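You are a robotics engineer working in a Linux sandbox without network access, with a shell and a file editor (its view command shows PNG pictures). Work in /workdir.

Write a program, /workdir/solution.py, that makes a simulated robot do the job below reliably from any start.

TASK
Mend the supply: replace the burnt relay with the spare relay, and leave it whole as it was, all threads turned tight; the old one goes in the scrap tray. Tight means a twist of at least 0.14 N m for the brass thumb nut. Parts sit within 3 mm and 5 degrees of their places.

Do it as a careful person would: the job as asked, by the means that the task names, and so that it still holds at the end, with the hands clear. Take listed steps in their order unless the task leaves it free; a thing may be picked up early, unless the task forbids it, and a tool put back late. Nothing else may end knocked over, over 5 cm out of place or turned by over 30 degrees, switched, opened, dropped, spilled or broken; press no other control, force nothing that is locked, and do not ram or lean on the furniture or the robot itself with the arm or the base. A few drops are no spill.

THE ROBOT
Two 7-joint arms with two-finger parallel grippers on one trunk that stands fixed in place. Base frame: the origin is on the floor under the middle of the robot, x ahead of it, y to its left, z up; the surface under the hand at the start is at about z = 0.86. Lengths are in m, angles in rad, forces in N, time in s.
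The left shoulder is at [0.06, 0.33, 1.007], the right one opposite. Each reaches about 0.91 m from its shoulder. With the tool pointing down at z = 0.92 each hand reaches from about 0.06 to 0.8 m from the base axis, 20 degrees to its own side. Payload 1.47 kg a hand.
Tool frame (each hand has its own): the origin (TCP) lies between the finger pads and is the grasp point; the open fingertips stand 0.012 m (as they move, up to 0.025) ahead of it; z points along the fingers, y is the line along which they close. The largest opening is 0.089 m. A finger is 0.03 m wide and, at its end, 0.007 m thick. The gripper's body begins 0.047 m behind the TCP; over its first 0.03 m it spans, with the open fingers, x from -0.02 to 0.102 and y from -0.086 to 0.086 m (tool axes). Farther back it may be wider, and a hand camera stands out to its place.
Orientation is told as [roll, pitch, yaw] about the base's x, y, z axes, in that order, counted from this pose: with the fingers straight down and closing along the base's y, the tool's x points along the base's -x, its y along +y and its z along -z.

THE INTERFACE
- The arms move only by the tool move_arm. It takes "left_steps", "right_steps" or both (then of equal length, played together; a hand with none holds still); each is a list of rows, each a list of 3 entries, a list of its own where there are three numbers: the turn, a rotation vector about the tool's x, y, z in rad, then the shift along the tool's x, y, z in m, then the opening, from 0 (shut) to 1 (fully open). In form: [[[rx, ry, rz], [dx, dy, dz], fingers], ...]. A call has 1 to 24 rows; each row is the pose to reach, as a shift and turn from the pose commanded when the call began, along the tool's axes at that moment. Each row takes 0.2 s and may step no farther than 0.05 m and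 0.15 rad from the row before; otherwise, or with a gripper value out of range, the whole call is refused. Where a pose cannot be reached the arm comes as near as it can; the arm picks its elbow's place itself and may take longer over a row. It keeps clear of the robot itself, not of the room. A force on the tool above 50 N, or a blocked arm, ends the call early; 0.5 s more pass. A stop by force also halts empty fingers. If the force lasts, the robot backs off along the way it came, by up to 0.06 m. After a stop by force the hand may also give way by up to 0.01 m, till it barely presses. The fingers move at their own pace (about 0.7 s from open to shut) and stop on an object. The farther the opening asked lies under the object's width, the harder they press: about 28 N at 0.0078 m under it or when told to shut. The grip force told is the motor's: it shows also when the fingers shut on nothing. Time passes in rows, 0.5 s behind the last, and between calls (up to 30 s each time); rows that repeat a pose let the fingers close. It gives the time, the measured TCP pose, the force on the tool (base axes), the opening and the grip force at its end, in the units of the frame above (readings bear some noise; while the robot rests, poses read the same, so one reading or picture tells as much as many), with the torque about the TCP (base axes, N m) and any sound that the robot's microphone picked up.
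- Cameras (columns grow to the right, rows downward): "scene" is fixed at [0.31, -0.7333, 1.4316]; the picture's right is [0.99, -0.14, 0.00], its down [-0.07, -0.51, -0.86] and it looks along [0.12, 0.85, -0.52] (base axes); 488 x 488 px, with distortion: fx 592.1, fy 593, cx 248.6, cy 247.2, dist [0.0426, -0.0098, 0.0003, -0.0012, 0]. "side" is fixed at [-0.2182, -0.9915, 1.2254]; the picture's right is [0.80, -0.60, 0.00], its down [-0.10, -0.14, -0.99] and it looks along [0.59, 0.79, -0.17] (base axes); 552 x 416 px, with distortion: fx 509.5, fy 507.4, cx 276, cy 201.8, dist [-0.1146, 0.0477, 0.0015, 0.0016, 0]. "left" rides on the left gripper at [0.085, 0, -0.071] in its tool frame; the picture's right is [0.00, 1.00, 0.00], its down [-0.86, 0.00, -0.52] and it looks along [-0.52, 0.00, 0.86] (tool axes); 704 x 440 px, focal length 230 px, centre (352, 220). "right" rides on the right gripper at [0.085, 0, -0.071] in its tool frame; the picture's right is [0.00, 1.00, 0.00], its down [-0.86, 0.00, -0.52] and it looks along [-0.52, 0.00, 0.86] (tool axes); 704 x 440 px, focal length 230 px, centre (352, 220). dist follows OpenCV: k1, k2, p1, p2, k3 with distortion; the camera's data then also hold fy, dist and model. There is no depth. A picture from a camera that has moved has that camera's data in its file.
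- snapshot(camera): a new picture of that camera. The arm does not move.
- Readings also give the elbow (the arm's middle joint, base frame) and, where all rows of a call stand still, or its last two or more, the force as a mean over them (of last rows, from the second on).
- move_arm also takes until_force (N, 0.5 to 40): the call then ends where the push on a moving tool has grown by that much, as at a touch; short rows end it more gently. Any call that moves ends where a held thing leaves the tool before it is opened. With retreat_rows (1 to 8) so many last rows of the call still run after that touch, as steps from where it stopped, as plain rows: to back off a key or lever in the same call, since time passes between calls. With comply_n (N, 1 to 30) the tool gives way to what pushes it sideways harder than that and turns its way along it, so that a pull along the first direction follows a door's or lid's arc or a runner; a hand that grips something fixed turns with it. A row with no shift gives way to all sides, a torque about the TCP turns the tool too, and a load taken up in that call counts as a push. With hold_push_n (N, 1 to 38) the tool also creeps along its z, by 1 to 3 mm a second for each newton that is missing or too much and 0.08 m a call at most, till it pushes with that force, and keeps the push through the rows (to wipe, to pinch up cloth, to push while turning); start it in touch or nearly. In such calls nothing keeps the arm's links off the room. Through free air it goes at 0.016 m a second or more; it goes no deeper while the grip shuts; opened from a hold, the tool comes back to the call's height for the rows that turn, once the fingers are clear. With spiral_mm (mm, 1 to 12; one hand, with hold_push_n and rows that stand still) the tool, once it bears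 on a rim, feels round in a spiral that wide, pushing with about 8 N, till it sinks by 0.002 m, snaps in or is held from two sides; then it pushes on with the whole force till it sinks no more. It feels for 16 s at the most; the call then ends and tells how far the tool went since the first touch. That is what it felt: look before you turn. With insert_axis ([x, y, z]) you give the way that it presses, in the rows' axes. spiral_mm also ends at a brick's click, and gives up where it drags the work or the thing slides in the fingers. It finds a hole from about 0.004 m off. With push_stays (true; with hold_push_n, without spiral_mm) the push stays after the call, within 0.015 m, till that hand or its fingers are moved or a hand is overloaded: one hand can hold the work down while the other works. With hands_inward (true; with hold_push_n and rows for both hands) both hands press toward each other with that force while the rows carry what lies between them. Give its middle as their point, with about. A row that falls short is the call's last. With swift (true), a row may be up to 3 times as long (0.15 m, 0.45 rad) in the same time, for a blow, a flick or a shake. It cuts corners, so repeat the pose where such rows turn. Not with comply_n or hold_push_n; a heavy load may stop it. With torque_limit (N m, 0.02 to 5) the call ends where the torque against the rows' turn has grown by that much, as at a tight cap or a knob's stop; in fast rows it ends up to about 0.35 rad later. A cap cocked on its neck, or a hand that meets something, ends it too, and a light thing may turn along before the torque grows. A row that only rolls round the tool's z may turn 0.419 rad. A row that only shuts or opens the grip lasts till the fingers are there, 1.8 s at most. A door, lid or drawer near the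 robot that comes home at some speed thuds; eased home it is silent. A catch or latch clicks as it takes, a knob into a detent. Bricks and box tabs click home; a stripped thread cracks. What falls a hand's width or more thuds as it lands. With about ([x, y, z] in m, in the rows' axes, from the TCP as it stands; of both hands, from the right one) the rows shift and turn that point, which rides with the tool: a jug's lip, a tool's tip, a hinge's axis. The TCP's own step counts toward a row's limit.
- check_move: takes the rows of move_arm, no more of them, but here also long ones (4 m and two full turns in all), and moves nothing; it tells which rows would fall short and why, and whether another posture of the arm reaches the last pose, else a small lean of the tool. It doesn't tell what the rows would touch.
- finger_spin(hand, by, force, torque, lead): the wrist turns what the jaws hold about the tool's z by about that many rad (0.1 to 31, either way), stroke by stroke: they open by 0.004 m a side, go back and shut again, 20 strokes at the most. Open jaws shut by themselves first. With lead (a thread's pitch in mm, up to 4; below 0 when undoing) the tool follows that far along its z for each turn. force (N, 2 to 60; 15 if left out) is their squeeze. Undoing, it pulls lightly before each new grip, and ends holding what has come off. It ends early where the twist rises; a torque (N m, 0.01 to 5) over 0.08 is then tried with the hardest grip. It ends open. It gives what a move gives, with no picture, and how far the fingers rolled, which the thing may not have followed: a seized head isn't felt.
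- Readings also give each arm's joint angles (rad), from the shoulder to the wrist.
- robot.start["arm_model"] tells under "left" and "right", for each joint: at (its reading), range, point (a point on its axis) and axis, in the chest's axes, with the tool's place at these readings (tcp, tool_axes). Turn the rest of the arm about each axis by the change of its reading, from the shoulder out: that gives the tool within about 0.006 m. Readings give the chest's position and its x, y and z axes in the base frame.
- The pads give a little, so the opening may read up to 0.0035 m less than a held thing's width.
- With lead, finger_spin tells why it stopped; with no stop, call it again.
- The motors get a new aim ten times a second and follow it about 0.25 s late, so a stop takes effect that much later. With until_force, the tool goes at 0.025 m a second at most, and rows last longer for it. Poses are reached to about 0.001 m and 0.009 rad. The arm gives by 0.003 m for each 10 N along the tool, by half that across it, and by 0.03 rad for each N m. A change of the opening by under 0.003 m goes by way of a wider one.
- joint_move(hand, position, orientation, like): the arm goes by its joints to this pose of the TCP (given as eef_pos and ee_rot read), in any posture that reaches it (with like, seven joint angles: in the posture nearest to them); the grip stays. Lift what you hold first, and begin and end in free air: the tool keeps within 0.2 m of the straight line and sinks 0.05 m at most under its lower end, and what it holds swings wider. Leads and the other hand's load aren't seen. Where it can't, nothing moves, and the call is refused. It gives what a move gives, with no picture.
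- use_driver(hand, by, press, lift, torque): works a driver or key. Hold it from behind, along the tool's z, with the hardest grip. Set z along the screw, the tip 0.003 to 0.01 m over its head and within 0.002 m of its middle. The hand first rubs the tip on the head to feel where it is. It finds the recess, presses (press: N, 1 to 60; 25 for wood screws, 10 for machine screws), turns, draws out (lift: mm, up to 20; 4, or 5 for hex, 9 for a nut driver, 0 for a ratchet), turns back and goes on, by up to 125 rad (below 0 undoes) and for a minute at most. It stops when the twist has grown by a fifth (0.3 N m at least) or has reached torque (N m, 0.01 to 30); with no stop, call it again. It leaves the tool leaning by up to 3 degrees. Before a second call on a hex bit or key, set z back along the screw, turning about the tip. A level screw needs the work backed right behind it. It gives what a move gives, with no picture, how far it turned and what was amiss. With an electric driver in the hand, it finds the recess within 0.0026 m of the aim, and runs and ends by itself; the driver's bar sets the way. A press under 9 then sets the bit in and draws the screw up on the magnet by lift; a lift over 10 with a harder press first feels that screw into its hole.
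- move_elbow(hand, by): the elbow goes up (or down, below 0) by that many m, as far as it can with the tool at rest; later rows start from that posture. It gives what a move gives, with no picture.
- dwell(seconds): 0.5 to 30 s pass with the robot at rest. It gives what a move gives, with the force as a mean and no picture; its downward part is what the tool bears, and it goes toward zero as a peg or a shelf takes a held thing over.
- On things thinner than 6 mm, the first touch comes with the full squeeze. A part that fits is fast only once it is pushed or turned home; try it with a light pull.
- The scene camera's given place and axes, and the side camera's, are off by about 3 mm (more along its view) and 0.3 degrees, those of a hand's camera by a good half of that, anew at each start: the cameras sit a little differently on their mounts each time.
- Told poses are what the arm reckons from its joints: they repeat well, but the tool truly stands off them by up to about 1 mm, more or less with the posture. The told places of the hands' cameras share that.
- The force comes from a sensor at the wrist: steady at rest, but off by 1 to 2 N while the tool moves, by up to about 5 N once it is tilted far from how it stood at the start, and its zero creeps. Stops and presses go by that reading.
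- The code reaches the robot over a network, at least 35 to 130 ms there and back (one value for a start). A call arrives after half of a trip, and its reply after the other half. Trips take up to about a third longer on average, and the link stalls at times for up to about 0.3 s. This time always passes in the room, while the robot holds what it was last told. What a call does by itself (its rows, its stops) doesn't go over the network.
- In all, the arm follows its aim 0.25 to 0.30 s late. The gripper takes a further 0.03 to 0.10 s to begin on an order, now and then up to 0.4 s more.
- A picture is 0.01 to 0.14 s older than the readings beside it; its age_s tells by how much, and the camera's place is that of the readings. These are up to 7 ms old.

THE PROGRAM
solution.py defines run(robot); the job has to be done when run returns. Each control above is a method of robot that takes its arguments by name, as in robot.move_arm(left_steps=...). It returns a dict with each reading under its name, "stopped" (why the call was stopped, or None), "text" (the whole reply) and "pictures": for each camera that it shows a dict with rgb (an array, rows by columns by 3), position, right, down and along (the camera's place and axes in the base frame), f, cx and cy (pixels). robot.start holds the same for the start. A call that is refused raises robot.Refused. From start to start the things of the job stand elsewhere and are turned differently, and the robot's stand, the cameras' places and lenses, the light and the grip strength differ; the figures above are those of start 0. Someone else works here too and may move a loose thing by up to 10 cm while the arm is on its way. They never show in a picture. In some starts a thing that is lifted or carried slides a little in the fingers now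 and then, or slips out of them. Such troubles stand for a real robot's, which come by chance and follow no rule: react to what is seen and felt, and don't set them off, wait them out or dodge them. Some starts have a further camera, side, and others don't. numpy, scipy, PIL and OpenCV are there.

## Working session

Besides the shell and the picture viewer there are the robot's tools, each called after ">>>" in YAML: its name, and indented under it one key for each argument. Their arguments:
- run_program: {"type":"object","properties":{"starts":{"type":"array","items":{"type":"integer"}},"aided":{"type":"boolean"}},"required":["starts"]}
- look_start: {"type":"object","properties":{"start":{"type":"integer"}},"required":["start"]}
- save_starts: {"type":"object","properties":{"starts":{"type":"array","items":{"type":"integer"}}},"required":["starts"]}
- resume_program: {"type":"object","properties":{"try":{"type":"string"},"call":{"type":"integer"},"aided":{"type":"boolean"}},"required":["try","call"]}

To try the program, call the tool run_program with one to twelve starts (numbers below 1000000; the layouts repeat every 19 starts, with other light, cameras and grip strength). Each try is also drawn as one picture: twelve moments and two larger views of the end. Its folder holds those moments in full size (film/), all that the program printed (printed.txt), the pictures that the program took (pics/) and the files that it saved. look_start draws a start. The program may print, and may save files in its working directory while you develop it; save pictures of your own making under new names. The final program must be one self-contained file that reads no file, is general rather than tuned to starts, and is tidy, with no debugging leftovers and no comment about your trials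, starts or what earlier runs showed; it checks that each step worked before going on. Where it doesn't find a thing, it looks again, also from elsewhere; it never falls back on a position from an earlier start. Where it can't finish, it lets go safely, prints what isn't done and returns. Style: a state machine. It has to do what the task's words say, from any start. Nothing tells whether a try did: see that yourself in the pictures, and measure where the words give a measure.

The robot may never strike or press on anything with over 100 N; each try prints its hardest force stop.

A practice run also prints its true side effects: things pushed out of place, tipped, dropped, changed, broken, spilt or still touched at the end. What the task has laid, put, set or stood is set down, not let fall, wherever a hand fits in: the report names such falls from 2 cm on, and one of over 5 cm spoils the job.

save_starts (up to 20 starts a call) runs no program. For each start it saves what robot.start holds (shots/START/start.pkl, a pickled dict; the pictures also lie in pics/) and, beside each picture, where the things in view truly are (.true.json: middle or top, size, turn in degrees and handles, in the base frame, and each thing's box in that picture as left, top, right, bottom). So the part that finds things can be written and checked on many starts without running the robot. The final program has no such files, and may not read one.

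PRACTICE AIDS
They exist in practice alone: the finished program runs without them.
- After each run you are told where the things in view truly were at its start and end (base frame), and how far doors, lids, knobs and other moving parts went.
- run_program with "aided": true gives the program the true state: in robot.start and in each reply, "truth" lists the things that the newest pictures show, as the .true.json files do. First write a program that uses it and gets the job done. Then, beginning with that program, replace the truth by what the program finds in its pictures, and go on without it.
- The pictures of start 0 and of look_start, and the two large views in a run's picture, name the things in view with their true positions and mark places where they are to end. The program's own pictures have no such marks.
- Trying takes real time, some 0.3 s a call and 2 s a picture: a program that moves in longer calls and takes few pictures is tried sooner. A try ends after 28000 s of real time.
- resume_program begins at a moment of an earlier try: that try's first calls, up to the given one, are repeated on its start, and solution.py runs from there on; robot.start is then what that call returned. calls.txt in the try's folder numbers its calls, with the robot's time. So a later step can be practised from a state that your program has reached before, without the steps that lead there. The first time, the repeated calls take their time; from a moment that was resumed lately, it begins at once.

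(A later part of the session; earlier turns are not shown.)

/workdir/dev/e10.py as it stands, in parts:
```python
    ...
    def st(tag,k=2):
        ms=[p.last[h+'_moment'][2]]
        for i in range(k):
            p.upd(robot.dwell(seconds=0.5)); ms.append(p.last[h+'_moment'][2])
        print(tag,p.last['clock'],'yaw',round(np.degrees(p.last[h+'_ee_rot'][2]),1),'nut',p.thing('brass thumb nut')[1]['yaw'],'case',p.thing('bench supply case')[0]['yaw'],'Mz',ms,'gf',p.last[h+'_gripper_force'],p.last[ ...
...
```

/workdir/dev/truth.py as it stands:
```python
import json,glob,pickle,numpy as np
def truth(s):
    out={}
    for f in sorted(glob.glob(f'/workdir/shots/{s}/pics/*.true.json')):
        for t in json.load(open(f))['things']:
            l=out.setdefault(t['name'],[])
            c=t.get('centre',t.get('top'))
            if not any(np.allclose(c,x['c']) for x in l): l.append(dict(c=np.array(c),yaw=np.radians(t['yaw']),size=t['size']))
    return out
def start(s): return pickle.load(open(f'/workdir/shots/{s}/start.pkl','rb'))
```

```bash
cd /workdir; for d in $(ls -d runs/* | tail -2); do echo $d; cat $d/log.txt | cut -c1-150; done
```

```text
runs/012_start0
grip 7.8 yaw -57.3 nut -112.0 case -112.0 Mz [0.01, -0.01, -0.01] gf 28.0 None
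tw 11.0 yaw -61.1 nut -115.0 case -112.0 Mz [0.09, 0.03, 0.03] gf 27.7 None
tw 14.1 yaw -65.3 nut -119.0 case -112.0 Mz [0.11, 0.0, 0.02] gf 28.4 None
tw 17.2 yaw -68.9 nut -122.0 case -112.0 Mz [0.09, 0.0, 0.05] gf 28.3 None
tw 20.3 yaw -73.0 nut -122.0 case -112.0 Mz [0.05, 0.0, 0.0] gf 27.8 None
tw 23.4 yaw -77.1 nut -124.0 case -112.0 Mz [0.13, 0.03, 0.01] gf 28.2 None
tw 26.5 yaw -81.3 nut -127.0 case -112.0 Mz [0.14, -0.01, 0.0] gf 28.1 None
tw 29.6 yaw -85.0 nut -130.0 case -112.0 Mz [0.16, 0.05, -0.02] gf 27.8 None
tw 32.9 yaw -89.0 nut -133.0 case -112.0 Mz [0.13, 0.03, 0.03] gf 27.4 None
tw 36.8 yaw -93.0 nut -136.0 case -112.0 Mz [0.1, 0.07, 0.09] gf 28.5 None
tw 39.9 yaw -96.9 nut -139.0 case -112.0 Mz [0.24, 0.13, 0.09] gf 27.5 None
tw 43.0 yaw -101.2 nut -141.0 case -112.0 Mz [0.28, 0.15, 0.11] gf 27.6 None
tw 46.1 yaw -105.1 nut -142.0 case -112.0 Mz [0.18, 0.14, 0.07] gf 28.0 None
big 47.8 yaw -122.2 nut -142.0 case -112.0 Mz [-0.03] gf 27.5 None
big 48.6 yaw -139.1 nut -146.0 case -112.0 Mz [0.28] gf 27.8 None
big 49.5 yaw -156.9 nut -146.0 case -112.0 Mz [0.06] gf 27.9 None
open 51.7 yaw -156.9 nut -146.0 case -112.0 Mz [0.0, 0.0] gf 0.1 None
    > fingers rolled: 0.017
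    > strokes: 2
    > stopped: the twist at the wrist rose to the torque asked for
spin0.2 62.9 yaw -162.6 nut -146.0 case -112.0 Mz [0.01] gf 0.0 the twist at the wrist rose to the torque asked for
    > fingers rolled: 0.017
    > strokes: 2
    > stopped: the twist at the wrist rose to the torque asked for
spin0.25 74.4 yaw -164.8 nut -146.0 case -112.0 Mz [0.0] gf 0.1 the twist at the wrist rose to the torque asked for
    > fingers rolled: 1.501
    > strokes: 2
spin0.35 83.0 yaw 109.5 nut -168.0 case -112.0 Mz [0.01] gf 0.1 None
undo 86.4 yaw 115.0 nut -168.0 case -112.0 Mz [-0.1, -0.01] gf 27.8 None
undo 88.4 yaw 120.7 nut -168.0 case -112.0 Mz [-0.23, -0.1] gf 27.6 None
undo 90.4 yaw 126.6 nut -162.0 case -112.0 Mz [-0.09, 0.0] gf 28.3 None
undo 92.4 yaw 132.2 nut -156.0 case -112.0 Mz [-0.1, -0.04] gf 28.3 None
undo 94.4 yaw 137.8 nut -155.0 case -112.0 Mz [-0.26, -0.06] gf 28.6 None
undo 96.4 yaw 143.5 nut -152.0 case -112.0 Mz [-0.07, -0.01] gf 28.0 None
runs/012_start8
grip 14.1 yaw -57.5 nut -103.0 case -103.0 Mz [-0.01, 0.03, 0.03] gf 27.5 None
tw 17.8 yaw -61.5 nut -107.0 case -103.0 Mz [0.02, 0.01, 0.05] gf 28.0 None
tw 21.6 yaw -65.6 nut -111.0 case -103.0 Mz [0.03, 0.03, 0.01] gf 27.6 None
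tw 24.5 yaw -69.6 nut -115.0 case -103.0 Mz [0.1, 0.01, 0.0] gf 28.4 None
tw 27.5 yaw -73.4 nut -119.0 case -103.0 Mz [0.12, -0.01, 0.06] gf 28.3 None
tw 30.5 yaw -77.4 nut -123.0 case -103.0 Mz [0.16, 0.06, 0.06] gf 27.5 None
tw 33.5 yaw -81.5 nut -126.0 case -103.0 Mz [0.19, 0.02, 0.06] gf 28.2 None
tw 36.5 yaw -85.4 nut -130.0 case -103.0 Mz [0.24, 0.11, 0.0] gf 28.1 None
tw 39.5 yaw -89.5 nut -133.0 case -103.0 Mz [0.23, 0.07, 0.04] gf 27.6 None
tw 42.5 yaw -93.5 nut -135.0 case -103.0 Mz [0.28, 0.02, 0.08] gf 28.4 None
tw 45.4 yaw -97.4 nut -138.0 case -103.0 Mz [0.29, 0.13, 0.09] gf 28.0 None
tw 48.4 yaw -101.4 nut -140.0 case -103.0 Mz [0.22, 0.11, 0.1] gf 28.0 None
tw 51.4 yaw -105.3 nut -140.0 case -103.0 Mz [0.19, 0.09, 0.07] gf 27.9 None
big 52.2 yaw -122.5 nut -140.0 case -103.0 Mz [0.12] gf 27.5 None
big 53.1 yaw -139.5 nut -141.0 case -103.0 Mz [0.2] gf 28.0 None
big 54.0 yaw -157.1 nut -141.0 case -103.0 Mz [0.15] gf 27.8 None
open 57.3 yaw -157.2 nut -141.0 case -103.0 Mz [0.0, -0.01] gf 0.0 None
    > fingers rolled: 0.017
    > strokes: 2
    > stopped: the twist at the wrist rose to the torque asked for
spin0.2 68.0 yaw -157.8 nut -141.0 case -103.0 Mz [0.0] gf 0.0 the twist at the wrist rose to the torque asked for
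    > fingers rolled: 1.065
    > strokes: 4
    > stopped: the twist at the wrist rose to the torque asked for
spin0.25 89.2 yaw 125.8 nut -157.0 case -103.0 Mz [0.0] gf 0.1 the twist at the wrist rose to the torque asked for
    > fingers rolled: 1.501
    > strokes: 2
spin0.35 97.8 yaw 39.9 nut -163.0 case -103.0 Mz [0.01] gf 0.1 None
undo 101.1 yaw 45.3 nut -161.0 case -103.0 Mz [-0.1, -0.02] gf 28.4 None
undo 103.0 yaw 51.2 nut -160.0 case -103.0 Mz [-0.14, -0.02] gf 28.6 None
undo 104.9 yaw 56.8 nut -160.0 case -103.0 Mz [-0.09, -0.03] gf 27.6 None
undo 106.8 yaw 62.6 nut -160.0 case -103.0 Mz [-0.12, -0.09] gf 27.8 None
undo 108.7 yaw 68.1 nut -160.0 case -103.0 Mz [-0.17, -0.07] gf 28.3 None
undo 110.6 yaw 74.1 nut -159.0 case -103.0 Mz [-0.18, -0.04] gf 28.1 None
```

```bash
cd /workdir; python3 - <<'EOF'
import sys; sys.path.insert(0,'dev')
from truth import *
from scipy.spatial.transform import Rotation as Rot
np.set_printoptions(precision=5,suppress=True)
for h in('left','right'):
  A=[];B=[]
  for s in range(19):
    d=start(s); p=d['pictures'][h]; R=Rot.from_euler('xyz',d[h+'_ee_rot']).as_matrix()@np.diag([-1,1,-1.])
    A.append(R.T@(p['position']-d[h+'_eef_pos'])); B.append(R.T@np.stack([p['right'],p['down'],p['along']],1))
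  print(h,np.mean(A,0),np.std(A,0)); print(np.mean(B,0))
  print([ (start(s)[h+'_elbow'][1]) for s in range(19)])
# planar postures
d=start(0)
def fk(m,q):
    T=np.eye(4); pts=[]
    for a,pt,q0,qi in zip(m['axis'],m['point'],m['at'],q):
        pts.append(T[:3,:3]@pt+T[:3,3])
        R=Rot.from_rotvec(np.array(a)*(qi-q0)).as_matrix(); S=np.eye(4); S[:3,:3]=R; S[:3,3]=pt-R@pt; T=T@S
    return T[:3,:3]@m['tcp']+T[:3,3]+[0,0,1.007], T[:3,:3]@np.array(m['tool_axes']).T, np.array(pts)+[0,0,1.007]
from scipy.optimize import least_squares
for h,sg in(('left',1),('right',-1)):
  m=d['arm_model'][h]
  for p in([0.05,0.02*sg,1.08],[0.36,0.15*sg,1.08],[0.40,0.13*sg,0.92],[0.65,0,0.95]):
    f=lambda x: np.r_[fk(m,[x[0],x[1],0,x[2],0,x[3],0])[0]-p, fk(m,[x[0],x[1],0,x[2],0,x[3],0])[1][:,2]-[0,0,-1]]
    r=least_squares(f,[0.6,0,1.8,1.3]); q=[r.x[0],r.x[1],0,r.x[2],0,r.x[3],0]
    P,R,pts=fk(m,q); print(h,p,np.round(q,2),round(r.cost,6),'elbow',pts[3].round(3),'wrist',pts[5].round(3),'x',R[:,0].round(2))
EOF
```

```text
left [ 0.08503 -0.00013 -0.07068] [0.0008  0.00077 0.00017]
[[ 0.00004 -0.85612 -0.51676]
 [ 1.       0.00003  0.00007]
 [-0.00002 -0.51676  0.85612]]
[0.365, 0.4501, 0.3391, 0.4191, 0.3742, 0.417, 0.3429, 0.3992, 0.318, 0.343, 0.4708, 0.416, 0.4479, 0.332, 0.4381, 0.315, 0.442, 0.395, 0.3459]
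right [ 0.08516  0.      -0.07114] [0.00036 0.00053 0.0002 ]
[[ 0.00006 -0.85603 -0.51689]
 [ 1.      -0.00004  0.00019]
 [-0.00016 -0.51689  0.85603]]
[-0.4631, -0.32, -0.4391, -0.4008, -0.3941, -0.402, -0.4849, -0.3619, -0.2041, -0.488, -0.3321, -0.443, -0.361, -0.4558, -0.3358, -0.498, -0.415, -0.4328, -0.43]
left [0.05, 0.02, 1.08] [ 1.6  -0.57  0.    2.24  0.    1.48  0.  ] 0.0 elbow [0.064 0.444 1.282] wrist [0.052 0.096 1.327] x [-0.03 -1.    0.  ]
left [0.36, 0.15, 1.08] [ 0.54 -0.44  0.    2.14  0.    1.44  0.  ] 0.0 elbow [-0.005  0.369  1.295] wrist [0.295 0.189 1.327] x [ 0.86 -0.51  0.  ]
left [0.4, 0.13, 0.92] [ 0.53 -0.19  0.    2.39  0.    0.94  0.  ] 0.0 elbow [0.056 0.332 1.305] wrist [0.334 0.169 1.167] x [ 0.86 -0.51  0.  ]
left [0.65, 0, 0.95] [0.51 0.82 0.   0.89 0.   1.43 0.  ] 0.0 elbow [0.278 0.208 1.169] wrist [0.584 0.037 1.197] x [ 0.87 -0.49  0.  ]
right [0.05, -0.02, 1.08] [ 1.6  -0.57  0.    2.24  0.    1.48  0.  ] 0.0 elbow [ 0.064 -0.444  1.282] wrist [ 0.053 -0.096  1.327] x [-0.03  1.   -0.  ]
right [0.36, -0.15, 1.08] [ 0.54 -0.43  0.    2.14  0.    1.44  0.  ] 0.0 elbow [-0.005 -0.369  1.295] wrist [ 0.295 -0.189  1.327] x [ 0.86  0.51 -0.  ]
right [0.4, -0.13, 0.92] [ 0.53 -0.19  0.    2.39  0.    0.95  0.  ] 0.0 elbow [ 0.056 -0.332  1.305] wrist [ 0.335 -0.169  1.167] x [ 0.86  0.51 -0.  ]
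right [0.65, 0, 0.95] [0.51 0.82 0.   0.89 0.   1.43 0.  ] 0.0 elbow [ 0.278 -0.208  1.168] wrist [ 0.584 -0.037  1.197] x [ 0.87  0.49 -0.  ]
```

```bash
cd /workdir; ls; ls dev runs v; cat dev/plib.py; cat dev/ortho.py; cat dev/truth.py; cat dev/mont.py
```

```text
dev
pics
runs
shots
solution.py
start0
v
dev:
e1.py
e10.py
e2.py
e3.py
e4.py
e5.py
e6.py
e7.py
e8.py
e9.py
mont.py
ortho.py
plib.py
truth.py

runs:
002_start0
003_start0
004_start0
005_start0
006_start0
007_start0
008_start0
009_start0
010_start0
011_start0
012_start0
012_start8

v:
a.png
b.png
scenes.png
import numpy as np, math, pickle, os, sys, time
from scipy.spatial.transform import Rotation as Rot
R0=np.diag([-1.,1,-1])
def Rz(a): return Rot.from_euler('z',a).as_matrix()
def down(yaw): return Rz(yaw)@R0
class P:
    def __init__(s,robot):
        s.r=robot; s.last=robot.start; s.truth={}; s.n=0
        s.upd(robot.start)
    def upd(s,r):
        s.last={**s.last,**r}
        if 'truth' in r: s.tr=r['truth']
        return r
    def pose(s,h):
        return np.array(s.last[h+'_eef_pos']), Rot.from_euler('xyz',s.last[h+'_ee_rot']).as_matrix()@R0
    def show(s,h,tag,r=None):
        l=s.last
        print(f"[{tag}] t={l['clock']} p={l[h+'_eef_pos']} r={l[h+'_ee_rot']} F={l[h+'_ft_force']} M={l[h+'_moment']} w={l[h+'_gripper_width']} gf={l[h+'_gripper_force']} q7={l[h+'_joint angles'][6]}"+(f" stop={l['stopped'][:90]}" if l['stopped'] else ''))
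    def extra(s,r):
        for ln in r['text'].split('\n'):
            if not any(ln.startswith(k) for k in('clock','left_','right_','chest','left joints','right joints','the left forearm leant','stops so far','stopped in')): print('    >',ln)
    def go(s,h,p,R=None,op=1.0,step=0.04,rstep=0.14,tag='go',hold=0,**kw):
        while True:
            p0,Ra=s.pose(h)
            if R is None: R=Ra
            d=Ra.T@(np.array(p)-p0); rv=Rot.from_matrix(Ra.T@R).as_rotvec()
            n=max(1,int(math.ceil(max(np.linalg.norm(d)/step,np.linalg.norm(rv)/rstep))))
            m=min(n,24-hold)
            rows=[[list(rv*(i+1)/n),list(d*(i+1)/n),op] for i in range(m)]
            rows+= [rows[-1]]*hold
            r=s.upd(s.r.move_arm(**{h+'_steps':rows},**kw))
            (s.show(h,tag) if (r['stopped'] or tag!='go') else 0); s.extra(r)
            if m==n or r['stopped']: return r
    def rel(s,h,d=(0,0,0),rv=(0,0,0),op=1.0,n=1,tag='rel',hold=0,**kw):
        rows=[[list(np.array(rv)*(i+1)/n),list(np.array(d)*(i+1)/n),op] for i in range(n)]
        rows+= [rows[-1]]*hold
        r=s.upd(s.r.move_arm(**{h+'_steps':rows},**kw)); s.show(h,tag); s.extra(r); return r
    def call(s,name,h,**kw):
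        r=s.upd(getattr(s.r,name)(hand=h,**kw)); s.show(h,name); s.extra(r); return r
    def snap(s,c):
        r=s.upd(s.r.snapshot(camera=c)); return r
    def thing(s,name):
        t=s.tr['things'] if isinstance(s.tr,dict) else s.tr
        return [x for x in t if x['name']==name]

    def tru(s,*names):
        for n in names:
            for t in s.thing(n): print('   truth',n,t['centre'],t['yaw'],t['tilt'],t['foot_top_z'])
    def goto(s,h,p,R=None,op=1.0,**kw):
        s.go(h,p,R,op,**kw)
        return s.go(h,p,R,op,tag='fine')

    def yaw(s,h):
        y=s.last[h+'_ee_rot'][2]; q=s.last[h+'_joint angles']
        ref=(-(q[6]+2.6) if h=='right' else q[6]+2.6)
        return y+2*np.pi*round((ref-y)/(2*np.pi))
    def mv(s,h,p,yaw,op=1.0,fine=True,**kw):
        p0,_=s.pose(h); y0=s.yaw(h)
        n=max(1,int(math.ceil(abs(yaw-y0)/2.8)))
        for i in range(n):
            s.go(h,p0+(np.array(p)-p0)*(i+1)/n,down(y0+(yaw-y0)*(i+1)/n),op,**kw)
        if fine: s.go(h,p,down(yaw),op,tag='fine')
import numpy as np, cv2
def project(pic,P):
    d=np.asarray(P,float)-pic['position']
    z=d@pic['along']; z=np.where(z>1e-3,z,np.nan); x=d@pic['right']/z; y=d@pic['down']/z
    if 'dist' in pic:
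        k1,k2,p1,p2,k3=pic['dist']; r2=x*x+y*y; g=1+k1*r2+k2*r2*r2+k3*r2**3
        x,y=x*g+2*p1*x*y+p2*(r2+2*x*x), y*g+p1*(r2+2*y*y)+2*p2*x*y
    return np.stack([pic['f']*x+pic['cx'],pic.get('fy',pic['f'])*y+pic['cy']],-1)
def ortho(pic,z,x0=0.1,x1=1.0,y0=-0.7,y1=0.7,res=0.002):
    xs=np.arange(x1,x0,-res); ys=np.arange(y1,y0,-res)
    X,Y=np.meshgrid(xs,ys,indexing='ij')
    uv=np.nan_to_num(project(pic,np.stack([X,Y,np.full_like(X,z)],-1)),nan=-9).astype(np.float32)
    return cv2.remap(pic['rgb'],uv[...,0]-0.5,uv[...,1]-0.5,cv2.INTER_LINEAR)
import json,glob,pickle,numpy as np
def truth(s):
    out={}
    for f in sorted(glob.glob(f'/workdir/shots/{s}/pics/*.true.json')):
        for t in json.load(open(f))['things']:
            l=out.setdefault(t['name'],[])
            c=t.get('centre',t.get('top'))
            if not any(np.allclose(c,x['c']) for x in l): l.append(dict(c=np.array(c),yaw=np.radians(t['yaw']),size=t['size']))
    return out
def start(s): return pickle.load(open(f'/workdir/shots/{s}/start.pkl','rb'))
import sys,glob
from PIL import Image, ImageDraw
# mont.py out cols scale crop(l,t,r,b or -) files...
out,cols,scale,crop=sys.argv[1],int(sys.argv[2]),float(sys.argv[3]),sys.argv[4]
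fs=sys.argv[5:]
ims=[]
for f in fs:
    im=Image.open(f).convert('RGB')
    if crop!='-': im=im.crop(tuple(int(x) for x in crop.split(',')))
    im=im.resize((int(im.width*scale),int(im.height*scale)),Image.BICUBIC)
    ImageDraw.Draw(im).text((3,3),'/'.join(f.split('/')[-3::2]),fill=(0,255,255))
    ims.append(im)
w=max(i.width for i in ims);h=max(i.height for i in ims)
W=Image.new('RGB',(w*cols,h*((len(ims)+cols-1)//cols)))
for k,i in enumerate(ims): W.paste(i,(w*(k%cols),h*(k//cols)))
W.save(out)
```

```bash
cd /workdir; cat dev/e10.py; ls runs/009_start0 runs/009_start0/pics | head -80; cat shots/0/pics/*scene*.true.json | head -60
```

```text
def run(robot):
    sys.stdout=open('log.txt','w',buffering=1)
    p=P(robot); h='right'
    p.show=lambda *a: None
    n=np.array(p.thing('brass thumb nut')[1]['centre'])
    p.mv(h,n+[0,0,0.06],-1.0,op=0.38,fine=False)
    p.mv(h,[n[0],n[1],0.954],-1.0,op=0.38)
    def st(tag,k=2):
        ms=[p.last[h+'_moment'][2]]
        for i in range(k):
            p.upd(robot.dwell(seconds=0.5)); ms.append(p.last[h+'_moment'][2])
        print(tag,p.last['clock'],'yaw',round(np.degrees(p.last[h+'_ee_rot'][2]),1),'nut',p.thing('brass thumb nut')[1]['yaw'],'case',p.thing('bench supply case')[0]['yaw'],'Mz',ms,'gf',p.last[h+'_gripper_force'],p.last['stopped'])
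    p.rel(h,op=0,hold=2); st('grip')
    for i in range(12):
        p.rel(h,rv=(0,0,0.07),op=0); st('tw')
    for i in range(3):
        p.rel(h,rv=(0,0,0.3),op=0); st('big',0)
    p.rel(h,op=0.38); st('open',1)
    for tq in (0.2,0.25,0.35):
        p.call('finger_spin',h,by=1.5,lead=0.8,torque=tq); st(f'spin{tq}',0)
    p.rel(h,op=0,hold=2)
    for i in range(6):
        p.rel(h,rv=(0,0,-0.1),op=0); st('undo',1)
runs/009_start0:
calls.txt
film
film.png
pics
printed.txt
solution.py

runs/009_start0/pics:
263_right.json
263_right.png
267_right.json
267_right.png
276_right.json
276_right.png
279_right.json
279_right.png
284_right.json
284_right.png
289_right.json
289_right.png
294_right.json
294_right.png
299_right.json
299_right.png
305_right.json
305_right.png
310_right.json
310_right.png
315_right.json
315_right.png
320_right.json
320_right.png
325_right.json
325_right.png
327_right.json
327_right.png
330_right.json
330_right.png
337_right.json
337_right.png
340_right.json
340_right.png
381_right.json
381_right.png
{"time_s": 0.0, "things": [{"name": "bench supply case", "centre": [0.492, -0.072, 0.898], "size": [0.2, 0.136, 0.077], "yaw": -112.0, "tilt": 0, "foot_top_z": [0.86, 0.937], "box": [249, 280, 362, 393]}, {"name": "supply cover", "centre": [0.499, -0.075, 0.935], "size": [0.2, 0.12, 0.023], "yaw": -112.0, "tilt": 0, "foot_top_z": [0.924, 0.947], "box": [258, 261, 363, 358]}, {"name": "spare relay", "centre": [0.47, -0.222, 0.881], "size": [0.021, 0.028, 0.042], "yaw": 164.0, "tilt": 0, "foot_top_z": [0.86, 0.901], "box": [307, 385, 327, 424]}, {"name": "brass thumb nut", "centre": [0.531, 0.005, 0.933], "size": [0.022, 0.022, 0.013], "yaw": -112.0, "tilt": 0, "foot_top_z": [0.927, 0.94], "box": [315, 259, 330, 273]}, {"name": "brass thumb nut", "centre": [0.467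, -0.155, 0.933], "size": [0.022, 0.022, 0.013], "yaw": -112.0, "tilt": 0, "foot_top_z": [0.927, 0.94], "box": [296, 329, 314, 346]}, {"name": "scrap", "top": [0.399, 0.13, 0.864], "size": [0.124, 0.094], "yaw": -90.0}, {"name": "scrap tray", "centre": [0.399, 0.13, 0.875], "size": [0.13, 0.1, 0.03], "yaw": -90.0, "tilt": 0, "foot_top_z": [0.86, 0.89], "box": [197, 234, 262, 290]}, {"name": "supply leaflet", "centre": [0.746, 0.048, 0.993], "size": [0.42, 0.193, 0.265], "yaw": -91.0, "tilt": 0, "foot_top_z": [0.86, 1.125], "box": [349, 87, 497, 372]}]}
```

View /workdir/v/scenes.png

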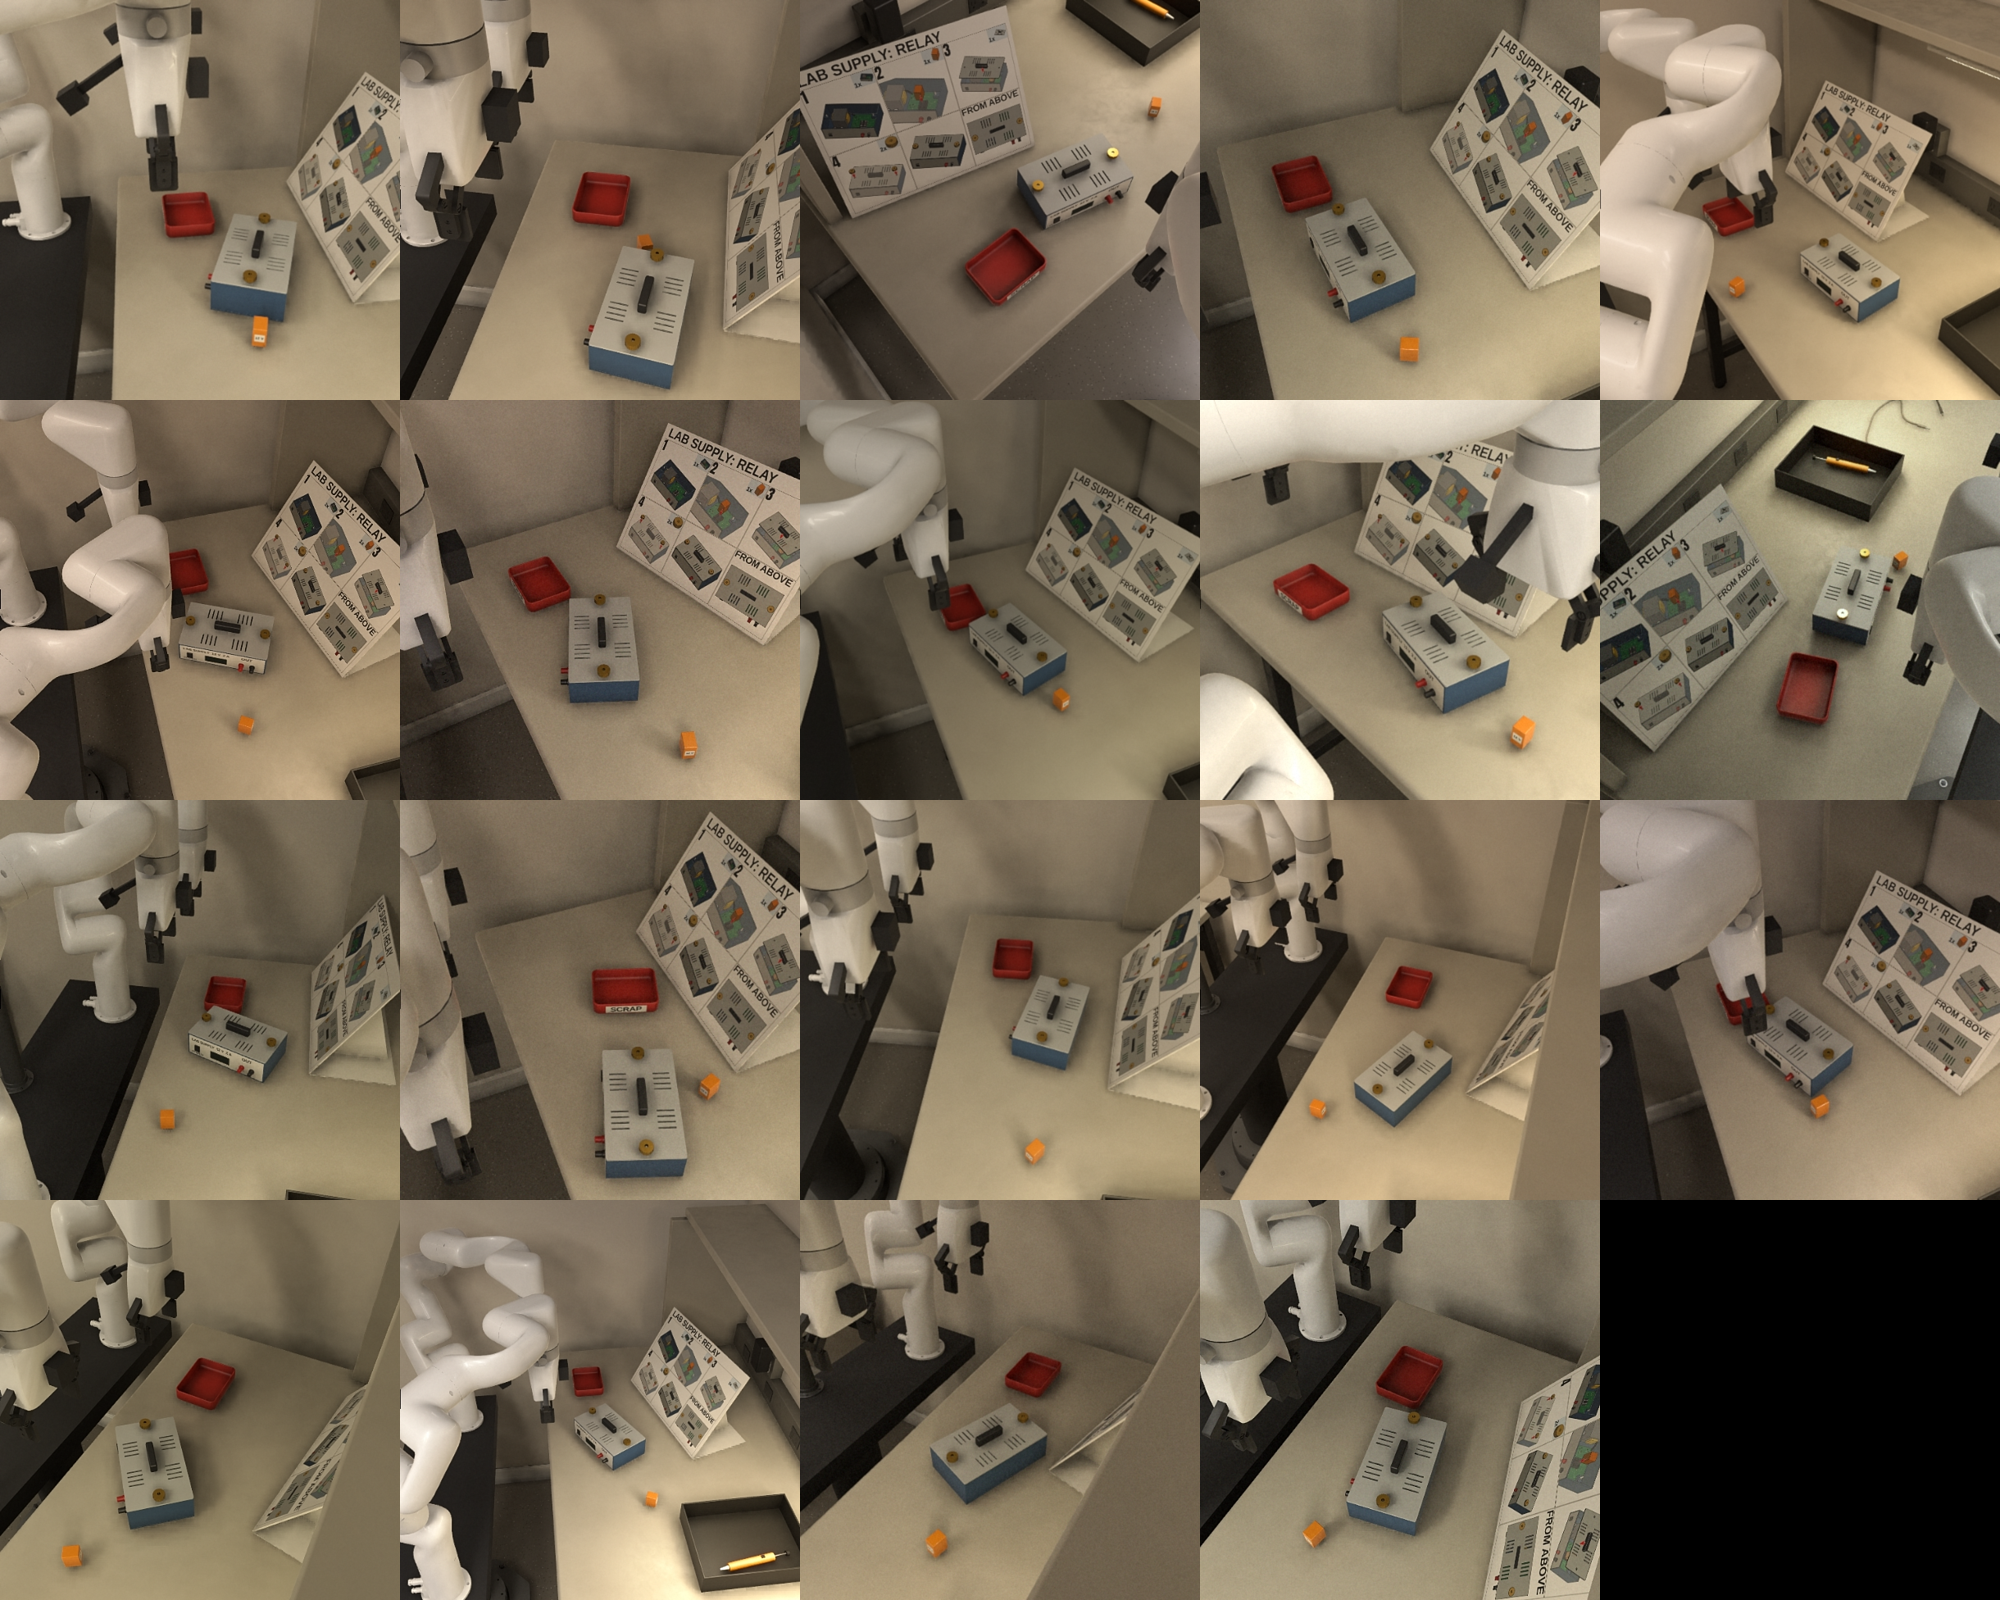

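```bash
cd /workdir; ls runs/002_start0/pics runs/006_start0/pics runs/007_start0/pics runs/008_start0/pics | grep png | tr '\n' ' '; python3 -c "
import sys; sys.path.insert(0,'dev')
from truth import *
for s in range(19):
    t=truth(s); st=start(s)
    f=lambda n,i=0: np.round(t[n][i]['c'][:2],3).tolist() if n in t and len(t[n])>i else None
    print(s,'cov',f('supply cover'),round(np.degrees(t['supply cover'][0]['yaw'])),'spare',f('spare relay'),'tray',f('scrap tray'),round(np.degrees(t['scrap tray'][0]['yaw'])) if 'scrap tray' in t else None,'leaf',f('supply leaflet'),round(np.degrees(t['supply leaflet'][0]['yaw'])) if 'supply leaflet' in t else None,'bt',f('black tool tray'),list(st['pictures']), np.round(st['left_eef_pos'],2),np.round(st['right_eef_pos'],2))
"
```

```text
000_left.png 000_right.png 000_scene.png 000_side.png 002_right.png 004_right.png 006_right.png 009_right.png 011_right.png 013_right.png 016_right.png 018_right.png 065_right.png 067_right.png 077_right.png 080_right.png 083_right.png 085_right.png 089_right.png 092_right.png 098_right.png 102_right.png 106_right.png 109_right.png 112_right.png 114_right.png 118_right.png 120_right.png 131_right.png 134_left.png 135_scene.png 143_right.png 146_right.png 151_right.png 154_right.png 157_right.png 162_right.png 165_right.png 169_right.png 171_right.png 176_right.png 179_right.png 182_right.png 249_right.png 261_right.png 0 cov [0.499, -0.075] -112 spare [0.47, -0.222] tray [0.399, 0.13] -90 leaf [0.746, 0.048] -91 bt None ['scene', 'right', 'left', 'side'] [0.37 0.13 1.16] [ 0.33 -0.2   1.17]
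1 cov [0.561, 0.046] -97 spare [0.547, 0.198] tray [0.449, 0.33] -90 leaf None None bt None ['scene', 'right', 'left', 'side'] [0.34 0.2  1.14] [ 0.38 -0.09  1.21]
2 cov [0.647, -0.044] -104 spare [0.674, -0.328] tray [0.599, 0.18] -90 leaf None None bt None ['scene', 'right', 'left', 'side'] [0.38 0.09 1.18] [ 0.34 -0.19  1.2 ]
3 cov [0.592, 0.033] -85 spare [0.607, -0.161] tray [0.549, 0.28] -90 leaf None None bt None ['scene', 'right', 'left', 'side'] [0.34 0.2  1.21] [ 0.36 -0.15  1.16]
4 cov [0.618, -0.1] -84 spare [0.393, 0.01] tray [0.499, 0.28] -90 leaf None None bt None ['scene', 'right', 'left', 'side'] [0.37 0.12 1.16] [ 0.36 -0.16  1.22]
5 cov [0.545, -0.007] -27 spare [0.525, -0.222] tray [0.499, 0.23] -90 leaf None None bt None ['scene', 'right', 'left', 'side'] [0.36 0.14 1.13] [ 0.37 -0.14  1.13]
6 cov [0.577, -0.109] -116 spare [0.608, -0.345] tray [0.549, 0.13] -90 leaf None None bt None ['scene', 'right', 'left', 'side'] [0.32 0.04 1.14] [ 0.3  -0.25  1.2 ]
7 cov [0.569, -0.02] -74 spare [0.6, -0.184] tray [0.499, 0.18] -90 leaf None None bt None ['scene', 'right', 'left', 'side'] [0.37 0.14 1.13] [ 0.37 -0.13  1.22]
8 cov [0.504, -0.172] -103 spare [0.47, -0.367] tray [0.449, 0.13] -90 leaf None None bt None ['scene', 'right', 'left', 'side'] [0.32 0.01 1.19] [ 0.38 -0.4   1.18]
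9 cov [0.515, -0.176] -81 spare [0.462, -0.324] tray [0.498, 0.06] 106 leaf None None bt None ['scene', 'right', 'left', 'side'] [0.32 0.04 1.16] [ 0.3  -0.25  1.18]
10 cov [0.455, 0.069] -22 spare [0.34, -0.177] tray [0.399, 0.28] -90 leaf None None bt None ['scene', 'right', 'left', 'side'] [0.32 0.23 1.17] [ 0.32 -0.05  1.22]
11 cov [0.598, -0.09] -110 spare [0.731, -0.086] tray [0.689, 0.184] -20 leaf None None bt None ['scene', 'right', 'left', 'side'] [0.37 0.14 1.13] [ 0.33 -0.21  1.22]
12 cov [0.653, 0.105] -105 spare [0.628, -0.198] tray [0.549, 0.33] -90 leaf None None bt None ['scene', 'right', 'left', 'side'] [0.35 0.18 1.13] [ 0.37 -0.12  1.19]
13 cov [0.589, -0.184] -113 spare [0.434, -0.319] tray [0.499, 0.13] -90 leaf None None bt None ['scene', 'right', 'left', 'side'] [0.32 0.02 1.17] [ 0.32 -0.22  1.22]
14 cov [0.51, 0.033] -68 spare [0.492, -0.117] tray [0.449, 0.23] -90 leaf None None bt None ['scene', 'right', 'left', 'side'] [0.35 0.17 1.14] [ 0.38 -0.09  1.17]
15 cov [0.471, -0.153] -51 spare [0.433, -0.361] tray [0.449, 0.13] -90 leaf [0.818, 0.019] -99 bt None ['scene', 'right', 'left', 'side'] [0.39 0.03 1.1 ] [ 0.38 -0.26  1.13]
16 cov [0.535, 0.029] -60 spare [0.619, -0.222] tray [0.499, 0.33] -90 leaf None None bt None ['scene', 'right', 'left', 'side'] [0.34 0.2  1.12] [ 0.36 -0.16  1.19]
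17 cov [0.55, -0.061] -111 spare [0.579, -0.277] tray [0.499, 0.23] -90 leaf None None bt None ['scene', 'right', 'left', 'side'] [0.36 0.15 1.13] [ 0.35 -0.18  1.14]
18 cov [0.488, -0.031] -80 spare [0.418, -0.2] tray [0.399, 0.18] -90 leaf None None bt None ['scene', 'right', 'left', 'side'] [0.38 0.11 1.2 ] [ 0.36 -0.16  1.14]
```

```bash
cd /workdir; python3 dev/mont.py v/a.png 3 0.9 - runs/002_start0/pics/000_right.png runs/002_start0/pics/000_left.png runs/002_start0/pics/00[2469]_right.png runs/002_start0/pics/01*_right.png runs/00[67]_start0/pics/06[57]_right.png; ls runs/006_start0/pics runs/007_start0/pics runs/008_start0/pics | grep -v json | tr '\n' ' '
```

```text
runs/006_start0/pics: 065_right.png 067_right.png 077_right.png 080_right.png 083_right.png 085_right.png 089_right.png 092_right.png 098_right.png 102_right.png 106_right.png 109_right.png 112_right.png  runs/007_start0/pics: 114_right.png 118_right.png 120_right.png 131_right.png 134_left.png 135_scene.png 143_right.png 146_right.png 151_right.png 154_right.png 157_right.png 162_right.png 165_right.png 169_right.png  runs/008_start0/pics: 171_right.png 176_right.png 179_right.png 182_right.png 249_right.png 261_right.png 
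```

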